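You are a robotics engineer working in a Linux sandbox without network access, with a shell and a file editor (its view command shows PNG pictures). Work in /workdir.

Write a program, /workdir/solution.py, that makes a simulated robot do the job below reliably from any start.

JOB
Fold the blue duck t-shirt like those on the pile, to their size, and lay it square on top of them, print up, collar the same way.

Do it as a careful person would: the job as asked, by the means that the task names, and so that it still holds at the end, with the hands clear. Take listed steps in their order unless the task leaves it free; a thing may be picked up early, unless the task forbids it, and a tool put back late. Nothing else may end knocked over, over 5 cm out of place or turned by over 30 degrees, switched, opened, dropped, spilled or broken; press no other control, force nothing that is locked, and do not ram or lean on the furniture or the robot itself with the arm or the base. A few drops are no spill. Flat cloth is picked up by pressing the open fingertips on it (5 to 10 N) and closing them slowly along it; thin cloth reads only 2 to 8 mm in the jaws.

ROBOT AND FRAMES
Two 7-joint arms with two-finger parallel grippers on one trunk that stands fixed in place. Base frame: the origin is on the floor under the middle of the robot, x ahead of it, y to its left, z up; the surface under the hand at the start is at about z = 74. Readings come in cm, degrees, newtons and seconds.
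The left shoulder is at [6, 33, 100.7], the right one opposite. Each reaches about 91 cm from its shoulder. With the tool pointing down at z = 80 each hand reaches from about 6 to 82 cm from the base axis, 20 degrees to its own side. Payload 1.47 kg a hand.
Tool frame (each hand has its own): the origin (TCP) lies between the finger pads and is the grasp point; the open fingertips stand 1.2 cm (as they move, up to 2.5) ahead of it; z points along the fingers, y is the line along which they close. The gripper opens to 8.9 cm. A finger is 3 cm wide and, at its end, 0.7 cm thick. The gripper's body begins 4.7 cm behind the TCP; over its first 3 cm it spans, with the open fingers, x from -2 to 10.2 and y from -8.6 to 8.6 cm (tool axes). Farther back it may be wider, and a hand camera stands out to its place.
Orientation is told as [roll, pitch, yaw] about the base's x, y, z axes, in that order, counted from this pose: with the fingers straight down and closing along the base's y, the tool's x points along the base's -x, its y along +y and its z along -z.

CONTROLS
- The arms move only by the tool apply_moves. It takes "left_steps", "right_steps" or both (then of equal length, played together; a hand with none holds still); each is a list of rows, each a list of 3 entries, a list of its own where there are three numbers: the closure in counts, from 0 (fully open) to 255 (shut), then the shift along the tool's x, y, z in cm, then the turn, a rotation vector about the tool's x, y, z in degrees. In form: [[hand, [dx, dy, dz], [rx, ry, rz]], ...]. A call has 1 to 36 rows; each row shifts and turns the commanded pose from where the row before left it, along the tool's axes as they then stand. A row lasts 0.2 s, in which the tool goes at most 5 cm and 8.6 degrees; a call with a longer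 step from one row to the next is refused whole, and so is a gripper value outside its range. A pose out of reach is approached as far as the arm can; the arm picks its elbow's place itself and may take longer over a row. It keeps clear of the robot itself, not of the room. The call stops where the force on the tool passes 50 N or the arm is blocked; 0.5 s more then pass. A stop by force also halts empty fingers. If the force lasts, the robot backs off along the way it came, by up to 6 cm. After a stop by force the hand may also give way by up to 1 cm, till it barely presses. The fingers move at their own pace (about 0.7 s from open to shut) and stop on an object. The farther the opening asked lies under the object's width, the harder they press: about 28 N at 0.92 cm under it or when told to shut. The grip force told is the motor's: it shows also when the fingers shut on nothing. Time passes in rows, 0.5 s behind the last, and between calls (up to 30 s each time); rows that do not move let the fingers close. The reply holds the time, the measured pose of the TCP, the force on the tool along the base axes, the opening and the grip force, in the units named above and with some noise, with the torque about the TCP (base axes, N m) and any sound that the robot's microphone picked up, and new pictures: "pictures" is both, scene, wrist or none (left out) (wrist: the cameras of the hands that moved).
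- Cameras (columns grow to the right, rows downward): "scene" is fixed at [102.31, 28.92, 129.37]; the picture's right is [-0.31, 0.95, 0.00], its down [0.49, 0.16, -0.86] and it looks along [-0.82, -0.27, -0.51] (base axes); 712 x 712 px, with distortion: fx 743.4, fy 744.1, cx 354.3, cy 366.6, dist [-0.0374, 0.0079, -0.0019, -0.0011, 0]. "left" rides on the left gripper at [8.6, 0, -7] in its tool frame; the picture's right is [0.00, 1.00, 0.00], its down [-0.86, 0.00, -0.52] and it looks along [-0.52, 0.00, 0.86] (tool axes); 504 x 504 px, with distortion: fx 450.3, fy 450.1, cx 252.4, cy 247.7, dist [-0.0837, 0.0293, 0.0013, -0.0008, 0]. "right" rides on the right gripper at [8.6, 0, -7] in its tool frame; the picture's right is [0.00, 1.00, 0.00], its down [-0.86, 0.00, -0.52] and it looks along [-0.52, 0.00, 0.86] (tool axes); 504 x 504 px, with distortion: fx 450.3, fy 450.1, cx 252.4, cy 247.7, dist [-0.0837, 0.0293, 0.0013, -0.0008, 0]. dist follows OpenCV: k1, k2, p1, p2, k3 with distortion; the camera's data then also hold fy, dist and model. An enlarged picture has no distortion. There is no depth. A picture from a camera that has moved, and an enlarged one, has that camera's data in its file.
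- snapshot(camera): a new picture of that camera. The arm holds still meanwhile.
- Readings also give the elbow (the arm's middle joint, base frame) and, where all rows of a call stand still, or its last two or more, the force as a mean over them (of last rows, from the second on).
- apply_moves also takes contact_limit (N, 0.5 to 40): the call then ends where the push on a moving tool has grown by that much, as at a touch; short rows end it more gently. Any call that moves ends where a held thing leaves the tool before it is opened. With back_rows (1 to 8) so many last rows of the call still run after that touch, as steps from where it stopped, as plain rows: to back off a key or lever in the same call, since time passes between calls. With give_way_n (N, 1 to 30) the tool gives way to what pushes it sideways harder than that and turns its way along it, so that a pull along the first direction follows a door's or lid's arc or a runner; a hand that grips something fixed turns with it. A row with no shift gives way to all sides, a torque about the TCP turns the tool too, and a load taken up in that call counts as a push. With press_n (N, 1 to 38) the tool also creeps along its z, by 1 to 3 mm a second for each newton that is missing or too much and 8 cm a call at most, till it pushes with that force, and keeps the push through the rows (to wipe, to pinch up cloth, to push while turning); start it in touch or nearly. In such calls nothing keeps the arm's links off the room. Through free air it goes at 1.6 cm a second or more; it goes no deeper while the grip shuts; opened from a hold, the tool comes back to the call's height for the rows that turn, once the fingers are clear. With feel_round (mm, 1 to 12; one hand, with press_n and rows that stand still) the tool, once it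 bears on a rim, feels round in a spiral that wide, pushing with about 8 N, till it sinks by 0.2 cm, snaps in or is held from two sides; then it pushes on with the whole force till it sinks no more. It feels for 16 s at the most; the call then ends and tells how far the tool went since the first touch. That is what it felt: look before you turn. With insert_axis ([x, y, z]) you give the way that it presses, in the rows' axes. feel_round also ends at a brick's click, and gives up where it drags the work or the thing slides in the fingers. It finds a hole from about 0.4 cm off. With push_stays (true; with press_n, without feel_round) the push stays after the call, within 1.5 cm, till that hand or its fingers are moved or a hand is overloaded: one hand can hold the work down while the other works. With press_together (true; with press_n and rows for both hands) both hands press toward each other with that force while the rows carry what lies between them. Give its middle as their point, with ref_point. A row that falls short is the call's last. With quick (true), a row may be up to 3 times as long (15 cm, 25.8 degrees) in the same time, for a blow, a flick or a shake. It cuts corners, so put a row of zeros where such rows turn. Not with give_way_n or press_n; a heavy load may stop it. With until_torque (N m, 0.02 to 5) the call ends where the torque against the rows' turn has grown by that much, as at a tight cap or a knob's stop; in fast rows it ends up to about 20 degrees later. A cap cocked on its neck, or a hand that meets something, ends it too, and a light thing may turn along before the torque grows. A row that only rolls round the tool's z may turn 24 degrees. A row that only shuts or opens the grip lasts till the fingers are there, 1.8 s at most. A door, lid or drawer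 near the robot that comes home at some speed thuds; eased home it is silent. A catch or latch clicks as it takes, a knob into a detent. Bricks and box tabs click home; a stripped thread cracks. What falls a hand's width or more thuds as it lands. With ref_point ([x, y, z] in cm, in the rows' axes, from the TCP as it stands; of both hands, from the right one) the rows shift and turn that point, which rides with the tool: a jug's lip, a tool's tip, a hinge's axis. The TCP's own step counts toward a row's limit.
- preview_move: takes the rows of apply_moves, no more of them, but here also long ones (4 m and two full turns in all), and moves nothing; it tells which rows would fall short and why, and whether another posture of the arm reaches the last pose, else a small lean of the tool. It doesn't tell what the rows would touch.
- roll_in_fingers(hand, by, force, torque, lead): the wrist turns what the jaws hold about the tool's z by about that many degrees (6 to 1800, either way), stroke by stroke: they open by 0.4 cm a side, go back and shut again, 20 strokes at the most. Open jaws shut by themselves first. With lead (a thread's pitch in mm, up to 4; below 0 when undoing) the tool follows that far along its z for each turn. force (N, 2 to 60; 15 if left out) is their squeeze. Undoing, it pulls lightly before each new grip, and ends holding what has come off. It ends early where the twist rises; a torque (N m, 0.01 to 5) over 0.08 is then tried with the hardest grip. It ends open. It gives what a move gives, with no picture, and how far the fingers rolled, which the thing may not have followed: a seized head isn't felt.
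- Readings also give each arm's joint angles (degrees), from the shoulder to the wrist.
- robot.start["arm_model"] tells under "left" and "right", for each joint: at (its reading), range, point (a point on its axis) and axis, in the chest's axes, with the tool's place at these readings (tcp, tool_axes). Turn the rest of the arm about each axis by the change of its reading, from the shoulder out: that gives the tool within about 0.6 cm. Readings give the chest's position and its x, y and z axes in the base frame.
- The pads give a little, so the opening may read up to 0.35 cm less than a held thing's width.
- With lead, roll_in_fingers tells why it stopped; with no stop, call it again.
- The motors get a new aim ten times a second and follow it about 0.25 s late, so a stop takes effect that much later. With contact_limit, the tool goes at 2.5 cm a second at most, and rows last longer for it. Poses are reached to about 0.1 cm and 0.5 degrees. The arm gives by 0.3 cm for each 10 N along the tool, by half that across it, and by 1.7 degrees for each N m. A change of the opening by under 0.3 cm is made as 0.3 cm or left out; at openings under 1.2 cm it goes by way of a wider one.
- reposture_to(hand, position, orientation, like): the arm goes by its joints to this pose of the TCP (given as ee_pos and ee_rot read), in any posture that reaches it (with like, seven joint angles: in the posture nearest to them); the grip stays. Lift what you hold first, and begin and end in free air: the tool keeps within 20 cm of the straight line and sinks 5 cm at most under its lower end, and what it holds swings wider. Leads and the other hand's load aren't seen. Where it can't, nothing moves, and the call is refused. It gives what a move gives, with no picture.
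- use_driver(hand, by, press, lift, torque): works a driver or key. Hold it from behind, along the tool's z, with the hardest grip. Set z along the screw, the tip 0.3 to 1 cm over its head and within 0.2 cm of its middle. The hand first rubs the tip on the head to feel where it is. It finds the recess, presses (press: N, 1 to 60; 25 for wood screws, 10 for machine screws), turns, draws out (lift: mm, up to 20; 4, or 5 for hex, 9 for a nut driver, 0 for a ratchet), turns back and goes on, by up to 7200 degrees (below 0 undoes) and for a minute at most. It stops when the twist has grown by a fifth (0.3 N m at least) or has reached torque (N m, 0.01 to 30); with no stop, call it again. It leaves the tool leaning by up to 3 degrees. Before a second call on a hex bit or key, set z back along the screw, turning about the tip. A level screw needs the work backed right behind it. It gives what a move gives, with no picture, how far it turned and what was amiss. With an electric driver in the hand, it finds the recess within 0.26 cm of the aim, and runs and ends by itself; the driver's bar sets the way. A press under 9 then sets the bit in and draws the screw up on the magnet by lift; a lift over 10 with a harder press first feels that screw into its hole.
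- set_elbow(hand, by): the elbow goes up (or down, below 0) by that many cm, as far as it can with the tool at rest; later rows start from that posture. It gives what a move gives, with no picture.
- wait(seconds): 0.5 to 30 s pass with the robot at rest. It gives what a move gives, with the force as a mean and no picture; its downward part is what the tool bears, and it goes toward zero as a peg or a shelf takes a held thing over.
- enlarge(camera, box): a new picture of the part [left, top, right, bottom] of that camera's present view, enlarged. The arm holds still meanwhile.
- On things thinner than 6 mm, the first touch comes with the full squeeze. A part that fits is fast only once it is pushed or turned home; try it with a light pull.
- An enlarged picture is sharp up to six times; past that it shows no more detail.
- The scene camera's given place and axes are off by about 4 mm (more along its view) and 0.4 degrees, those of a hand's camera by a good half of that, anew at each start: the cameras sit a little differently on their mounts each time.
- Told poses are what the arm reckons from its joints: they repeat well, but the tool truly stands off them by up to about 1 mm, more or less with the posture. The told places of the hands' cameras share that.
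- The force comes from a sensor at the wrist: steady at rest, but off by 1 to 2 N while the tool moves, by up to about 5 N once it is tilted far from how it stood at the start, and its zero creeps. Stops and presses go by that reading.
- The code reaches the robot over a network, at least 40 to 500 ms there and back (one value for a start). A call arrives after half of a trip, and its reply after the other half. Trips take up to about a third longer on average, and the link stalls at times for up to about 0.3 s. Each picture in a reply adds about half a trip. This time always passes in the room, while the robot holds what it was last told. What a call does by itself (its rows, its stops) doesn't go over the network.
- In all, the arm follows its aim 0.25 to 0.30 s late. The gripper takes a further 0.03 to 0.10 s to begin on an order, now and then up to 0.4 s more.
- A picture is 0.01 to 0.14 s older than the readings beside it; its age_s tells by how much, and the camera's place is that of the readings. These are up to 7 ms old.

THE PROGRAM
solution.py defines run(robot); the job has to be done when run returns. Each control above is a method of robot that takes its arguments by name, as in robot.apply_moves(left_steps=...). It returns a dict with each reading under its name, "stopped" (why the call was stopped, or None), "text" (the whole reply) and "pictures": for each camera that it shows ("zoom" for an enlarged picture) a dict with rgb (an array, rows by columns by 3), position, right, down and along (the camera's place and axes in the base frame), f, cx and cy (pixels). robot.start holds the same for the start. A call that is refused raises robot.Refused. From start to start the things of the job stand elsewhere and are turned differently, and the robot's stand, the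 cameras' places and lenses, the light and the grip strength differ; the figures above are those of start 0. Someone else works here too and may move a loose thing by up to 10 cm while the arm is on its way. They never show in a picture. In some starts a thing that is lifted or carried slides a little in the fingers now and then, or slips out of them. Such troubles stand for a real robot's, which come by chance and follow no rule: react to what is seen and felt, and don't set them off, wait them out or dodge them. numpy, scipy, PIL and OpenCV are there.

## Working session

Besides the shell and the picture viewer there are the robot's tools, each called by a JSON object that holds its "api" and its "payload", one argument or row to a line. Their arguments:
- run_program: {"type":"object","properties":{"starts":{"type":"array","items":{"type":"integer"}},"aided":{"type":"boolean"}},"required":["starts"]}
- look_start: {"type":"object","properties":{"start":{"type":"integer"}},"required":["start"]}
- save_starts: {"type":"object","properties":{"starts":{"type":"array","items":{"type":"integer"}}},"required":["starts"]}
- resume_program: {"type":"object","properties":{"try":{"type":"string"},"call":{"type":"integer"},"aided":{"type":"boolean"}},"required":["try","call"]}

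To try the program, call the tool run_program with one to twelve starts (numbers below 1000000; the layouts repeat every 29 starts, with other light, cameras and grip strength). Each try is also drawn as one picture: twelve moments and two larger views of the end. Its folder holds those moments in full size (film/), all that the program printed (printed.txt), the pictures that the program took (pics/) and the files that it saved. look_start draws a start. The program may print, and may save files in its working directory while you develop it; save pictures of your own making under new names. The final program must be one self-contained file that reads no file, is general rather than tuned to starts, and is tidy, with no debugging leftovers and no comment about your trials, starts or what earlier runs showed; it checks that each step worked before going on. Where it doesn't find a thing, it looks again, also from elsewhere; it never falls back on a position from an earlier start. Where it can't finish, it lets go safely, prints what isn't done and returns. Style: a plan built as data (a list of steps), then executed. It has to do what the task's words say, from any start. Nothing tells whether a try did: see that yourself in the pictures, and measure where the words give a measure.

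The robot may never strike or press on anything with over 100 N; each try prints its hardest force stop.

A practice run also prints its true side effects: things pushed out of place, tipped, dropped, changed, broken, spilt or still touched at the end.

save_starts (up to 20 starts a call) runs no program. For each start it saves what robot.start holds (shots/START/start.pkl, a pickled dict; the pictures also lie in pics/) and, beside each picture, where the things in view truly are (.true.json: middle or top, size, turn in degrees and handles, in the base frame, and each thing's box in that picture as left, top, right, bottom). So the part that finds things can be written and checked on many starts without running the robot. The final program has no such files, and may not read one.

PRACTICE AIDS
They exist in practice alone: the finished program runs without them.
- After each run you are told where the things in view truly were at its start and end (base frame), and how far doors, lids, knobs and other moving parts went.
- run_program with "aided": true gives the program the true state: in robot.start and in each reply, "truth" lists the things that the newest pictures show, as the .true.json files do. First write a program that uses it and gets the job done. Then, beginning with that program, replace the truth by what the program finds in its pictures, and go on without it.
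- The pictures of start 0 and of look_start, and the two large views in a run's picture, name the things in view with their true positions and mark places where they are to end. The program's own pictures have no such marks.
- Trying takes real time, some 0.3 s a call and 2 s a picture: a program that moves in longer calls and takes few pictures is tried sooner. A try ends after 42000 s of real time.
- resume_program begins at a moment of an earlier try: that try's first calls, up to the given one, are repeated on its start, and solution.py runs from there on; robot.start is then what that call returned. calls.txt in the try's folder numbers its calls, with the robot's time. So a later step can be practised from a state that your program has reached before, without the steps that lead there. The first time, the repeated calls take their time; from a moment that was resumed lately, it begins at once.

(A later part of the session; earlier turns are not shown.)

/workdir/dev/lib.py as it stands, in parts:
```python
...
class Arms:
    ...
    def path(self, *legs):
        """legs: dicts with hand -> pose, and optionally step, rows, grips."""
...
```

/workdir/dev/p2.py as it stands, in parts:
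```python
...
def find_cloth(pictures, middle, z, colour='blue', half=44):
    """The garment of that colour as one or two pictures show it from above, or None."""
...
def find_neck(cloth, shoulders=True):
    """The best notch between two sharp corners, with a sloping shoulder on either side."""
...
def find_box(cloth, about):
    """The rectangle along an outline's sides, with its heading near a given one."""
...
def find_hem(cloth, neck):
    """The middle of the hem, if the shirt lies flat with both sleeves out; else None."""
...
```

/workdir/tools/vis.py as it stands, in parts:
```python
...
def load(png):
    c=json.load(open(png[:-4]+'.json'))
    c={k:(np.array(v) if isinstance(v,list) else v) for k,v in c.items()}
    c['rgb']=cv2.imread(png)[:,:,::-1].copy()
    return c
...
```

View /workdir/tmp/a.png

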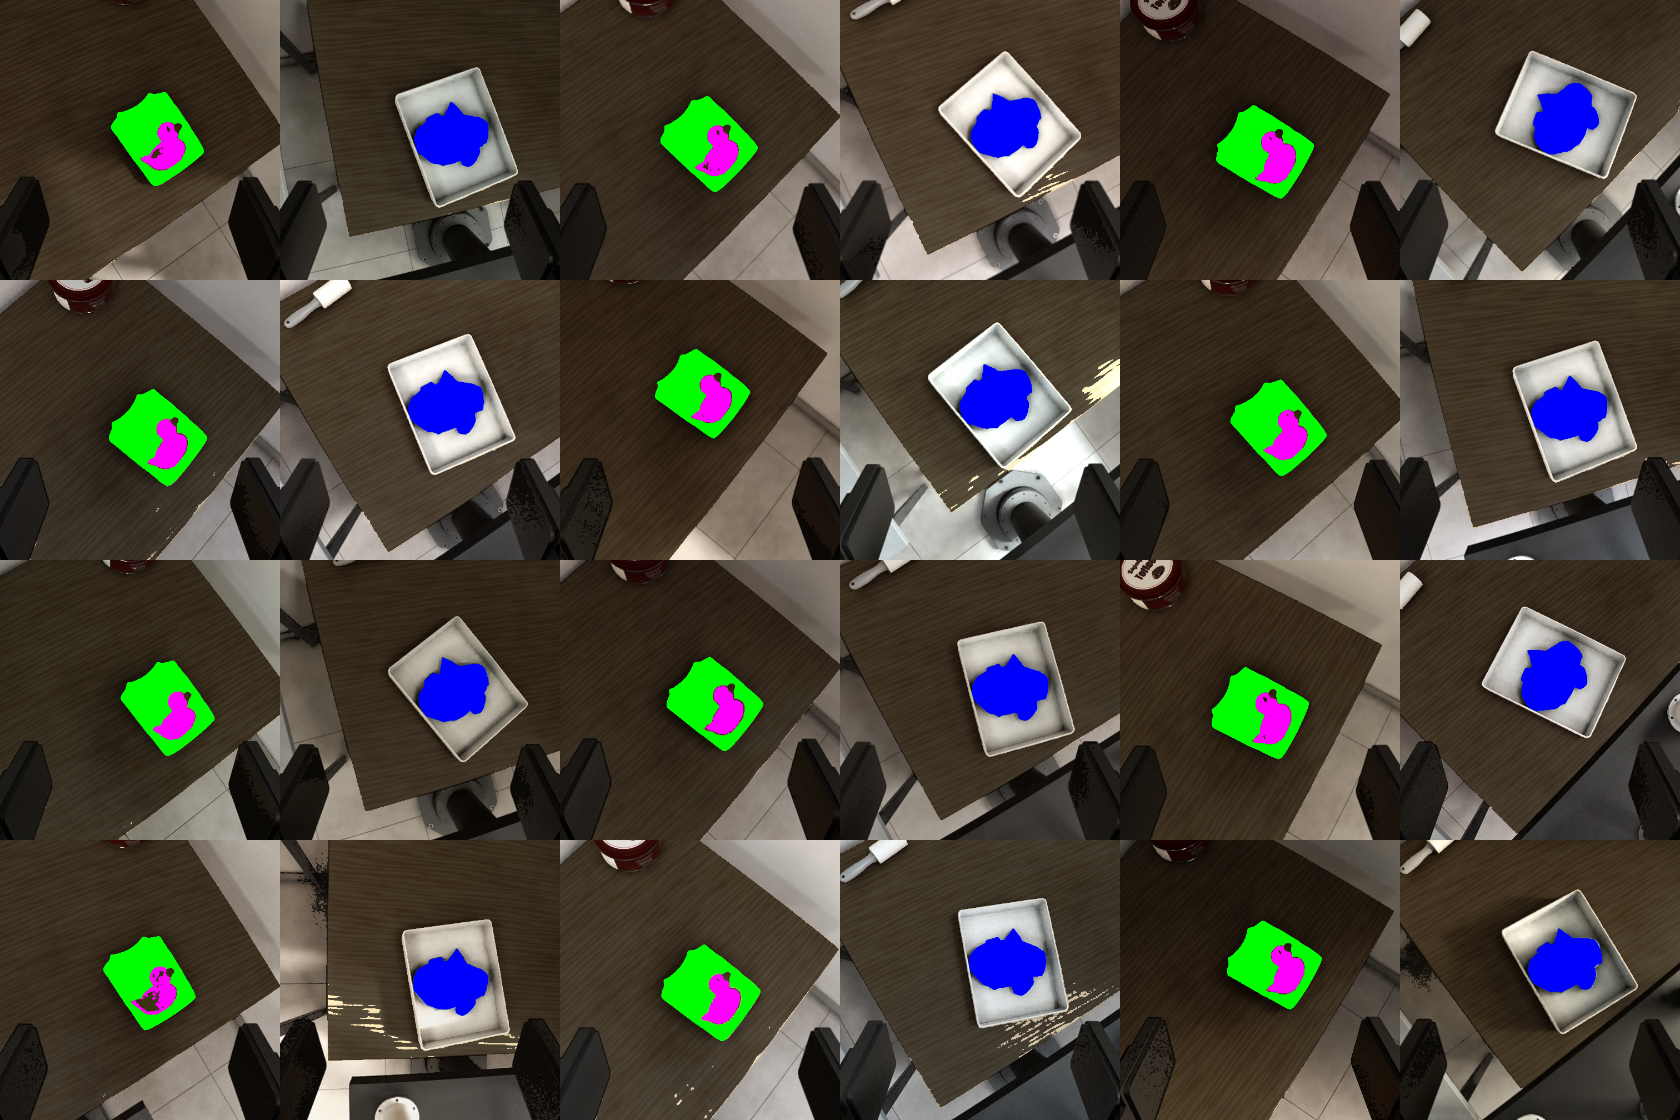

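```bash
cd /workdir; sed -i 's/b \/ g < 0.7 \* blue_share/b \/ g < 0.78 * blue_share/' dev/p2.py; cat dev/p1.py dev/p2.py > tmp/per.py; python3 tmp/t1.py | sed -E 's/.*neck/neck/'; cat > tmp/t2.py <<'E'
import sys,glob,json,time; sys.path[:0]=['/workdir/tools','/workdir/tmp']
import vis,numpy as np,cv2,per
from per import *
per.log=lambda *a: print('   ',*[np.round(x,1) if isinstance(x,(np.ndarray,float)) else x for x in a])
np.set_printoptions(precision=1,suppress=True)
for p,z in (('008_start1/pics/024',74.4),('009_start1/pics/036',74.4),('009_start1/pics/053',74.4),('014_start1/pics/045',74.8),('016_start1/pics/046',74.8),('014_start1/pics/052',75.2),('016_start1/pics/059',75.2),('015_start1/pics/063',75.2),('013_start1/pics/062',75.2)):
    pics=[vis.load(f'/workdir/runs/{p}_{h}.png') for h in ('left','right')]
    c=find_cloth(pics,[56,0],z); n=find_neck(c); m=find_neck(c,False)
    print(p,'area',round(c.area),c.whole,'neck',round(n.misfit,1),n.middle,n.heading and round(n.heading),'| notch',round(m.misfit,1),m.heading and round(m.heading),'duck',len(c.duck)//64)
    if n.misfit<99:
        print('    hem',find_hem(c,n)); b=find_box(c,n.heading); print('    box',b.middle,round(b.heading),round(b.length,1),round(b.width,1),'fill',round(c.area/b.length/b.width,2))
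for p in ('013_start1/pics/071','014_start1/pics/060','015_start1/pics/073','016_start1/pics/069'):
    c=find_cloth([vis.load(f'/workdir/runs/{p}_right.png')],[54,-83],79.3); b=find_box(c,1); m=find_neck(c,False)
    print(p,'box',b.middle,round(b.heading),round(b.length,1),round(b.width,1),'fill',round(c.area/b.length/b.width,2),'notch',round(m.misfit,1),m.middle)
E
python3 tmp/t2.py
```

```text
neck 1.6 2 duck 75 [-3.9 -0.2] True fill 0.94 0.7
neck 2.1 1 duck 79 [-3.9 -0.1] True fill 0.94 0.6
neck 1.2 2 duck 82 [-3.9 -0. ] True fill 0.94 0.6
neck 1.7 2 duck 77 [-3.9 -0.1] True fill 0.93 0.6
neck 1.5 2 duck 82 [-3.8 -0.1] True fill 0.94 0.6
neck 1.6 2 duck 81 [-3.9 -0.1] True fill 0.94 0.6
neck 1.3 2 duck 76 [-3.9 -0.1] True fill 0.94 0.6
neck 2.2 2 duck 78 [-3.9 -0.1] True fill 0.94 0.6
neck 1.5 2 duck 82 [-3.9 -0.1] True fill 0.94 0.6
neck 1.5 1 duck 58 [-3.7 -1. ] True fill 0.94 0.6
neck 1.1 2 duck 78 [-4.  -0.1] True fill 0.94 0.6
neck 1.4 1 duck 78 [-3.8 -0.1] True fill 0.93 0.6
008_start1/pics/024 area 730 True neck 0.3 [56.6 10. ] 45 | notch 0.2 45 duck 0
    flat 64.0 skew 18.5 widths [10.7  9.3  6.6  4.1] lengths [23.9 28.7 37.3 22.3 14.7] sleeves [-19.7  18.5] duck 0
    hem None
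    box [45.5 -4.2] 39 35.5 43.1 fill 0.48
009_start1/pics/036 area 1384 False neck 13.9 [35.5 -0.7] -179 | notch 13.1 -179 duck 0
    flat -179.1 skew -0.3 widths [31.9 31.7 31.5 31. ] lengths [41.3 41.5 42.3 43.  43.3] sleeves [-21.5  19.5] duck 0
    hem [77.8 -0. ]
    box [57.  1.] -176 43.4 40.3 fill 0.79
009_start1/pics/053 area 1334 True neck 0.9 [34.8 -2.2] -175 | notch 0.7 -175 duck 0
    flat -175.8 skew -1.0 widths [31.5 31.6 31.6 31. ] lengths [42.  42.  42.1 41.5 41.4] sleeves [-21.2  19.2] duck 0
    hem [76.7  0.9]
    box [55.7 -0. ] -177 42.0 40.2 fill 0.79
014_start1/pics/045 area 795 True neck 8.8 [75.4 12.7] 32 | notch 0.6 32 duck 0
    flat 29.5 skew -2.1 widths [19.4 19.6 19.7 19.9] lengths [41.9 42.6 42.4 42.8 -0. ] sleeves [-9.  10.2] duck 0
    hem None
    box [56.6  2.3] 32 42.7 20.2 fill 0.92
016_start1/pics/046 area 674 True neck 10.5 [71.9 17.5] 38 | notch 0.5 38 duck 0
    flat 40.0 skew 2.2 widths [15.9 16.  16.4 16.7] lengths [-0.  43.3 42.5 42.6 -0. ] sleeves [-7.8  8.8] duck 0
    hem None
    box [55.2  3.6] 41 43.3 17.2 fill 0.91
014_start1/pics/052 area 452 True neck 6.4 [75.8  3.9] 25 | notch 0.9 25 duck 0
    flat 25.3 skew 0.0 widths [0. 0. 0. 0.] lengths [-0.  22.  22.5 22.7 22.4] sleeves [-8.9 13.9] duck 0
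    hem None
    box [64.5  1.1] 28 22.6 22.7 fill 0.88
016_start1/pics/059 area 307 True neck 33.5 [76.6  3.9] 13 | notch 24.2 13 duck 0
    flat 13.1 skew 0.0 widths [0. 0. 0. 0.] lengths [16.2 19.1 20.   4.7 -0. ] sleeves [-12.3   5.6] duck 0
    hem None
    box [68.5 -1.2] 21 21.2 16.9 fill 0.86
015_start1/pics/063 area 394 True neck 11.3 [69.3  1.5] 48 | notch 1.3 48 duck 0
    flat 47.8 skew 0.0 widths [0. 0. 0. 0.] lengths [-0.  20.7 20.3 18.3 15.5] sleeves [-7.9 15.3] duck 0
    hem None
    box [60.1 -3.2] 42 20.7 23.8 fill 0.8
013_start1/pics/062 area 244 True neck 18.2 [76.8  2.6] 22 | notch 8.2 22 duck 0
    flat 22.1 skew 0.0 widths [0. 0. 0. 0.] lengths [-0.  19.7 19.5 18.  16.1] sleeves [-8.7 12.1] duck 0
    hem None
    box [68.   0.5] 11 20.2 18.5 fill 0.65
013_start1/pics/071 box [ 53.7 -84. ] 4 21.7 17.3 fill 0.67 notch 4.8 [ 64.5 -87.2]
014_start1/pics/060 box [ 54.3 -83.7] 2 22.6 20.6 fill 0.76 notch 11.0 [ 64.6 -86.1]
015_start1/pics/073 box [ 53.3 -81.3] -2 19.5 23.4 fill 0.83 notch 4.9 [ 63.  -84.1]
016_start1/pics/069 box [ 55.6 -83.7] -1 21.8 16.7 fill 0.89 notch 9.6 [ 65.8 -83.7]
```

```bash
cd /workdir; ls; ls dev tools tmp runs; cat dev/p1.py
```

```text
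dev
pics
runs
shots
solution.py
start0
tmp
tools
dev:
e2.py
e3.py
e4.py
e5.py
e6.py
e7.py
e8.py
k1.py
lib.py
p1.py
p2.py

runs:
002_start1
004_start0
005_start1
005_start12
005_start16
005_start2
005_start20
005_start27
005_start3
005_start4
005_start5
005_start6
005_start7
005_start9
006_start0
007_start0
007_start1
007_start12
007_start16
007_start20
007_start24
007_start27
007_start3
007_start4
007_start5
007_start7
007_start9
008_start1
009_start1
010_start0
010_start1
010_start20
010_start3
010_start5
010_start7
011_start0
012_start3
013_start1
014_start1
015_start1
016_start1

tmp:
a.png
b.png
d4.py
d5.py
d6.py
d7.py
d8.py
fit.py
k2.py
kin.pkl
log.txt
o1.py
per.py
s1.png
s2.png
t1.py
t2.py
zoom.pkl

tools:
base.py
dry.py
kin.py
mock.py
sheet.py
vis.py
"""Fold the blue duck t-shirt and lay it square on the pile.

The tray is slid aside to make room. The shirt is passed from corner to corner until its neck
shows, laid flat by the shoulders, folded at the sides and in half, and carried to the pile.
Then the tray goes back. Lengths are in cm, angles in degrees, places in the base frame.
"""
import re
from collections import namedtuple
from itertools import product

import cv2
import numpy as np
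from scipy import ndimage
from scipy.spatial.transform import Rotation
import time  # dev
T0 = time.time()  # dev
def log(*a):  # dev
    with open('log.txt', 'a') as f: print(*[np.round(x, 1).tolist() if isinstance(x, (np.ndarray, float)) else x for x in a], file=f)  # dev

HANDS = ('left', 'right')
OTHER = {'left': 'right', 'right': 'left'}
SIDE = {'left': 1, 'right': -1}
SHOULDER = {'left': np.array([6.0, 33.0, 100.7]), 'right': np.array([6.0, -33.0, 100.7])}
DOWN = np.diag([-1.0, 1.0, -1.0])   # the tool's axes with the fingers straight down
OPEN = 8.9                          # widest opening
TIP = 2.45                          # from the TCP to the shut fingertips
UPRIGHT = np.zeros(2)
PPC = 8                             # pixels per cm in views from above

TRAY_SIZE = np.array([25.0, 32.0])
TRAY_HEIGHT = 6.5
BODY_WIDTH, BODY_LENGTH, NECK_WIDTH = 31.5, 42.5, 10.5
TOLERANCE = 2.5


class Setback(Exception):
    """A step did not have the result that it should have."""


# ---------------------------------------------------------------- plane geometry

def norm(v):
    return np.linalg.norm(v, axis=-1)


def unit(v):
    return np.asarray(v, float) / max(norm(v), 1e-9)


def heading(v):
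    return np.degrees(np.arctan2(v[..., 1], v[..., 0]))


def towards(angle):
    return np.stack([np.cos(np.radians(angle)), np.sin(np.radians(angle))], -1)


def frame(angle):
    """Rows: the direction of that heading and the one to its left."""
    return towards(np.array([angle, angle + 90.0]))


def wrap(angle, period=360.0):
    return (angle + period / 2) % period - period / 2


def excess(value, limit):
    return np.maximum(value - limit, 0.0)


# ---------------------------------------------------------------- tool poses
# A pose is [x, y, z, yaw, lean x, lean y]. The fingers close across the yaw's heading; the lean
# points the way the fingertips do, and its length is their angle from straight down.

def axes_of(pose):
    pose = np.asarray(pose, float)
    zero = np.zeros(pose.shape[:-1])
    lean = Rotation.from_rotvec(np.stack([pose[..., 5], -pose[..., 4], zero], -1), degrees=True)
    yaw = Rotation.from_rotvec(np.stack([zero, zero, pose[..., 3]], -1), degrees=True)
    return (lean * yaw).as_matrix() @ DOWN


def fingers(lean):
    """Direction of the fingers at a lean."""
    lean = np.radians(lean)
    angle = norm(lean)[..., None]
    return np.concatenate([lean * np.sinc(angle / np.pi), -np.cos(angle)], -1)


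def outward(hand, point):
    return unit(np.asarray(point[:2]) - SHOULDER[hand][:2])


def radius(hand, point):
    return norm(np.asarray(point[:2]) - SHOULDER[hand][:2])


def easy_yaws(hand, point, yaw):
    """The two equivalent yaws that lie within the wrist's range, the more central one first."""
    middle = heading(outward(hand, point)) + 175 * SIDE[hand]
    turn = wrap(yaw - middle, 180)
    return middle + turn, middle + turn - np.copysign(180, turn)


def lean_to_reach(hand, tips, lean, way, most):
    """Adds to a lean, along a direction, until the wrist is within the arm's reach."""
    leans = lean + np.arange(0, most + 1, 2.0)[:, None] * way
    along = fingers(leans)
    wrist = tips - (24.7 + TIP) * along - SHOULDER[hand]
    ahead = (wrist * along).sum(1)
    span = np.hypot(ahead, norm(wrist - along * ahead[:, None]) - 7.6)
    return leans[np.argmin(excess(span, 61.5))]


def tips_at(hand, point, z, yaw=None, lean=UPRIGHT):
    """Pose with the shut fingertips at a place, leaning outward as far as the reach asks."""
    tips = np.array([point[0], point[1], z])
    if yaw is None:
        yaw = heading(outward(hand, tips)) + 180 * SIDE[hand]
    lean = lean_to_reach(hand, tips, lean, outward(hand, tips), 80)
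    return np.concatenate([tips - TIP * fingers(lean), [yaw], lean])


def view_pose(hand, point, z, target):
    """Pose with the TCP at a place and the hand's camera looking at a target."""
    pose = np.r_[point, z, tips_at(hand, point, z)[3], outward(hand, point) * 31]
    for _ in range(6):
        axes = axes_of(pose)
        miss = unit(target - pose[:3] - axes @ [8.6, 0, -7]) - axes @ [-0.52, 0, 0.86]
        pose[4:] += np.degrees(miss[:2])
    return pose


def touching(point, z, yaw, lean, opening):
    """Pose with the fingertips about a point and their lowest corner at a height."""
    pose = np.r_[point, 0.0, yaw, lean]
    axes = axes_of(pose)
    length = np.sqrt(5.5 ** 2 - (opening / 2 - 0.92) ** 2) - 3.0
    pose[:2] -= axes[:2, 2] * length
    pose[2] = z + np.abs(axes[2]) @ [1.1, opening / 2 + 0.7, length]
    return pose


def shifted(poses, across=UPRIGHT, up=0.0):
    return {hand: pose + np.r_[across, up, 0, 0, 0] for hand, pose in poses.items()}


# ---------------------------------------------------------------- the arms

# A straight move of the named hands: opening in cm (None keeps it), longest row, fewest rows.
Leg = namedtuple('Leg', 'poses opening step rows', defaults=(None, 4.8, 1))


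class Chain:
    """Kinematics of one arm, for many postures at once."""

    def __init__(self, model, chest):
        self.zero, self.limits = np.radians(model['at']), np.radians(model['range'])
        self.points = np.array(model['point']) + chest
        self.axes = np.array(model['axis']) / norm(model['axis'])[:, None]
        self.tcp = np.array(model['tcp']) + chest
        self.tool = Rotation.from_matrix(np.transpose(model['tool_axes'])).as_matrix()

    def forward(self, joints):
        turn, shift = np.tile(np.eye(3), (len(joints), 1, 1)), np.zeros((len(joints), 3))
        points, axes = [], []
        for point, axis, angle in zip(self.points, self.axes, (joints - self.zero).T):
            points.append(turn @ point + shift)
            axes.append(turn @ axis)
            turn = turn @ Rotation.from_rotvec(angle[:, None] * axis).as_matrix()
            shift = points[-1] - turn @ point
        return turn @ self.tcp + shift, turn @ self.tool, np.stack(points, 1), np.stack(axes, 1)

    def follow(self, joints, poses):
        """Least joint motion toward the poses; gives the joints, the miss and balls on the arm."""
        goal = axes_of(poses)
        for last in (False, False, True):
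            tcp, tool, points, axes = self.forward(joints)
            twist = Rotation.from_matrix(goal @ tool.transpose(0, 2, 1)).as_rotvec()
            miss = np.concatenate([(poses[:, :3] - tcp) / 100, twist], 1)
            if last:
                return joints, norm(miss) * 100, self.balls(tcp, tool, points, axes)
            rates = np.concatenate([np.cross(axes, tcp[:, None] - points) / 100, axes], 2)
            square = rates.transpose(0, 2, 1) @ rates + 1e-4 * np.eye(6)
            change = (rates @ np.linalg.solve(square, miss[..., None]))[..., 0]
            joints = np.clip(joints + np.clip(change, -0.5, 0.5), *self.limits.T)

    @staticmethod
    def balls(tcp, tool, points, axes):
        def on_tool(*offset):
            return tcp + tool @ np.array(offset)
        wrist = points[:, 4]
        way = np.sign(((wrist - points[:, 3]) * axes[:, 4]).sum(1))[:, None]
        crook = wrist - 22 * way * axes[:, 4]
        links = [(points[:, 0], points[:, 2], 5.5, 4), (points[:, 3], crook, 5.5, 2),
                 (crook, wrist, 4.8, 4), (on_tool(0, 0, -24.7), on_tool(0, 0, -9), 4.6, 4),
                 (on_tool(0, -4, -6), on_tool(0, 4, -6), 2.4, 2),
                 (on_tool(8.6, 0, -8), on_tool(5, 0, -10), 2.6, 2)]
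        balls = [(a + (b - a) * t, size) for a, b, size, n in links for t in np.linspace(0, 1, n)]
        return np.stack([middle for middle, _ in balls], 1), np.array([size for _, size in balls])


class Arms:
    """Moves both hands along legs, and tells beforehand how well a way suits the arms."""

    def __init__(self, robot):
        self.robot, self.reply = robot, robot.start
        chest = np.array(robot.start['chest position'])
        self.chains = {hand: Chain(robot.start['arm_model'][hand], chest) for hand in HANDS}
        self.aim = {hand: self.measured(hand) for hand in HANDS}
        self.opening = dict.fromkeys(HANDS, OPEN)

    def measured(self, hand, near_yaw=None):
        place = np.array(self.reply[hand + '_ee_pos'])
        turn = Rotation.from_euler('xyz', self.reply[hand + '_ee_rot'], degrees=True)
        along = turn.apply([0, 0, -1])
        lean = unit(along[:2]) * np.degrees(np.arccos(np.clip(-along[2], -1, 1)))
        level = Rotation.from_rotvec([-lean[1], lean[0], 0], degrees=True) * turn
        if near_yaw is None:
            last_joint = self.reply[hand + '_joint angles'][6]
            near_yaw = heading(outward(hand, place)) + SIDE[hand] * (last_joint + 175)
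        return np.r_[place, near_yaw + wrap(heading(level.apply([1, 0, 0])) - near_yaw), lean]

    def track(self, legs):
        """Cuts legs into rows, each row given as a leg of its own."""
        at, rows = dict(self.aim), []
        for leg in legs:
            turn = 7.5 if leg.step <= 5 else 18.0
            moves = {hand: pose - at[hand] for hand, pose in leg.poses.items()}
            need = [max(norm(d[:3]) / leg.step, norm(d[3:]) / turn) for d in moves.values()]
            count = int(np.ceil(max(leg.rows, *need) - 1e-6))
            rows += [Leg({hand: at[hand] + d * (i + 1) / count for hand, d in moves.items()},
                         leg.opening, leg.step) for i in range(count)]
            at.update(leg.poses)
        return rows

    def go(self, legs, **options):
        """Plays the legs. Where a row falls short, the rest goes on from where the hands are."""
        rows, shortfalls = self.track(legs), 0
        while rows:
            part, rows = rows[:36], rows[36:]
            steps = {hand: [] for hand in HANDS if any(hand in row.poses for row in part)}
            openings = []
            for row in part:
                if row.opening is not None:
                    self.opening.update(dict.fromkeys(row.poses, row.opening))
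                openings.append(dict(self.opening))
                for hand in steps:
                    a, b = self.aim[hand], row.poses.get(hand, self.aim[hand])
                    back = axes_of(a).T
                    turn = Rotation.from_matrix(back @ axes_of(b)).as_rotvec(degrees=True)
                    steps[hand].append([int(round(255 * (1 - self.opening[hand] / OPEN))),
                                        (back @ (b[:3] - a[:3])).tolist(), turn.tolist()])
                    self.aim[hand] = b
            quick = {'quick': True} if any(row.step > 5 for row in part) else {}
            self.reply = self.robot.apply_moves(
                **{hand + '_steps': steps[hand] for hand in steps}, **quick, **options)
            self.say()  # dev
            short = re.search(r'out of reach.*?row (\d+)', self.reply['text'])
            if short or self.reply['stopped']:
                done = min(int(short.group(1)), len(part)) if short else 0
                for hand in steps:
                    near = part[done - 1].poses.get(hand, self.aim[hand])[3] if short else None
                    self.aim[hand] = self.measured(hand, near)
                if self.reply['stopped']:
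                    if 'contact_limit' in options:
                        return
                    raise Setback('a move was stopped: %s' % self.reply['stopped'])
                shortfalls += 1
                self.opening = openings[done - 1]
                if shortfalls > 4:
                    raise Setback('a move was out of reach')
                rows = self.track(part[done:] + rows)

    def say(self, tag=''):  # dev
        r = self.reply  # dev
        f = lambda v: '[' + ' '.join(f'{x:.1f}' for x in v) + ']'  # dev
        log(f"  {tag} t={r['time']} real={time.time() - T0:.0f}", r['stopped'] or '', *[f"{h[0].upper()} {f(r[h + '_ee_pos'])} Fz{r[h + '_wrist_force'][2]:.0f} o={r[h + '_opening']} j{np.round(r[h + '_joint angles']).astype(int)}" for h in HANDS])  # dev
        for l in r['text'].split('\n'):  # dev
            if not l.startswith(('time', 'left_', 'right_', 'chest', 'left joints', 'right joints')): log('    ', l[:220])  # dev

    def settle(self, poses):
        """Brings the hands to poses in free air with the elbows up, whichever hand can go first."""
        waiting, refusals = list(poses), 0
        while waiting:
            hand = waiting.pop(0)
            pose = poses[hand]
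            bearing = heading(outward(hand, pose))
            like = [-SIDE[hand] * bearing, 0, 0, 110, 0, 55, SIDE[hand] * (pose[3] - bearing) - 180]
            angles = Rotation.from_matrix(axes_of(pose) @ DOWN).as_euler('xyz', degrees=True)
            try:
                self.reply = self.robot.reposture_to(
                    hand=hand, position=pose[:3].tolist(), orientation=angles.tolist(),
                    like=[float(angle) for angle in like])
                self.aim[hand] = self.measured(hand)
                self.say('settle')  # dev
            except self.robot.Refused as why:  # dev
                log('refused', hand, why)  # dev
                refusals += 1  # dev
                if refusals > 1: self.go([Leg({hand: pose}, step=9)])  # dev
                else: waiting.append(hand)  # dev

    def holds(self, *hands):
        if any(self.reply[hand + '_opening'] < 0.12 for hand in hands):
            raise Setback('the fingers hold nothing')

    def picture(self, camera):
        return self.robot.snapshot(camera=camera)['pictures'][camera]

    def strain(self, ways, floor):
        """For each way (a list of legs), how near it takes the arms to their limits."""
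        count = len(ways)
        joints = {hand: np.tile(np.radians(self.reply[hand + '_joint angles']), (count, 1))
                  for hand in HANDS}
        at = {hand: np.tile(self.aim[hand], (count, 1)) for hand in HANDS}
        worst = 0.0
        for legs in zip(*ways):
            moves = {hand: np.array([leg.poses.get(hand, a) for leg, a in zip(legs, at[hand])])
                     - at[hand] for hand in HANDS}
            parts = int(1 + max(max(norm(d[:, :3]).max() / 8, norm(d[:, 3:]).max() / 20)
                                for d in moves.values()))
            for _ in range(parts):
                faults, balls = [], {}
                for hand, chain in self.chains.items():
                    at[hand] = at[hand] + moves[hand] / parts
                    before = joints[hand]
                    joints[hand], miss, balls[hand] = chain.follow(before, at[hand])
                    middles, sizes = balls[hand]
                    room = np.minimum(joints[hand] - chain.limits[:, 0],
                                      chain.limits[:, 1] - joints[hand]).min(1)
                    post = middles[:, 9:] - SHOULDER[hand]
                    post[..., 2] = excess(post[..., 2], 0)
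                    faults += [6 * excess(miss, 0.8), excess(14, np.degrees(room)) / 2,
                               excess(32, np.degrees(joints[hand][:, 3])) / 3,
                               excess(np.degrees(abs(joints[hand] - before)).max(1), 25) / 6,
                               excess(5, np.degrees(joints[hand][:, 5])) / 10,
                               3 * excess(floor + 1, (middles[..., 2] - sizes).min(1)),
                               2 * excess(10, (norm(post) - sizes[9:]).min(1))]
                (a, a_size), (b, b_size) = balls.values()
                gap = (norm(a[:, :, None] - b[:, None]) - a_size[:, None] - b_size).min((1, 2))
                worst = np.maximum(worst, faults + [excess(6, gap) + 4 * excess(2.5, gap)])
        self.worst = worst  # dev
        return worst.sum(0)

    def choose(self, options, floor):
        """Of options (cost, stages, ...), each stage a list of legs, the best one after its cost."""
        options = sorted(options, key=lambda option: option[0])[:320]
        costs = self.strain([sum(option[1], []) for option in options], floor)
        best = np.argmin(costs + [option[0] for option in options])
        log('choose', len(options), 'cost', float(options[best][0]), 'strain', float(costs[best]), {int(k): round(float(v), 1) for k, v in enumerate(self.worst[:, best]) if v > 0.3}, *options[best][2:])  # dev
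        if costs[best] > 30:
            raise Setback('the arms cannot reach that')
        return options[best][1:]
```

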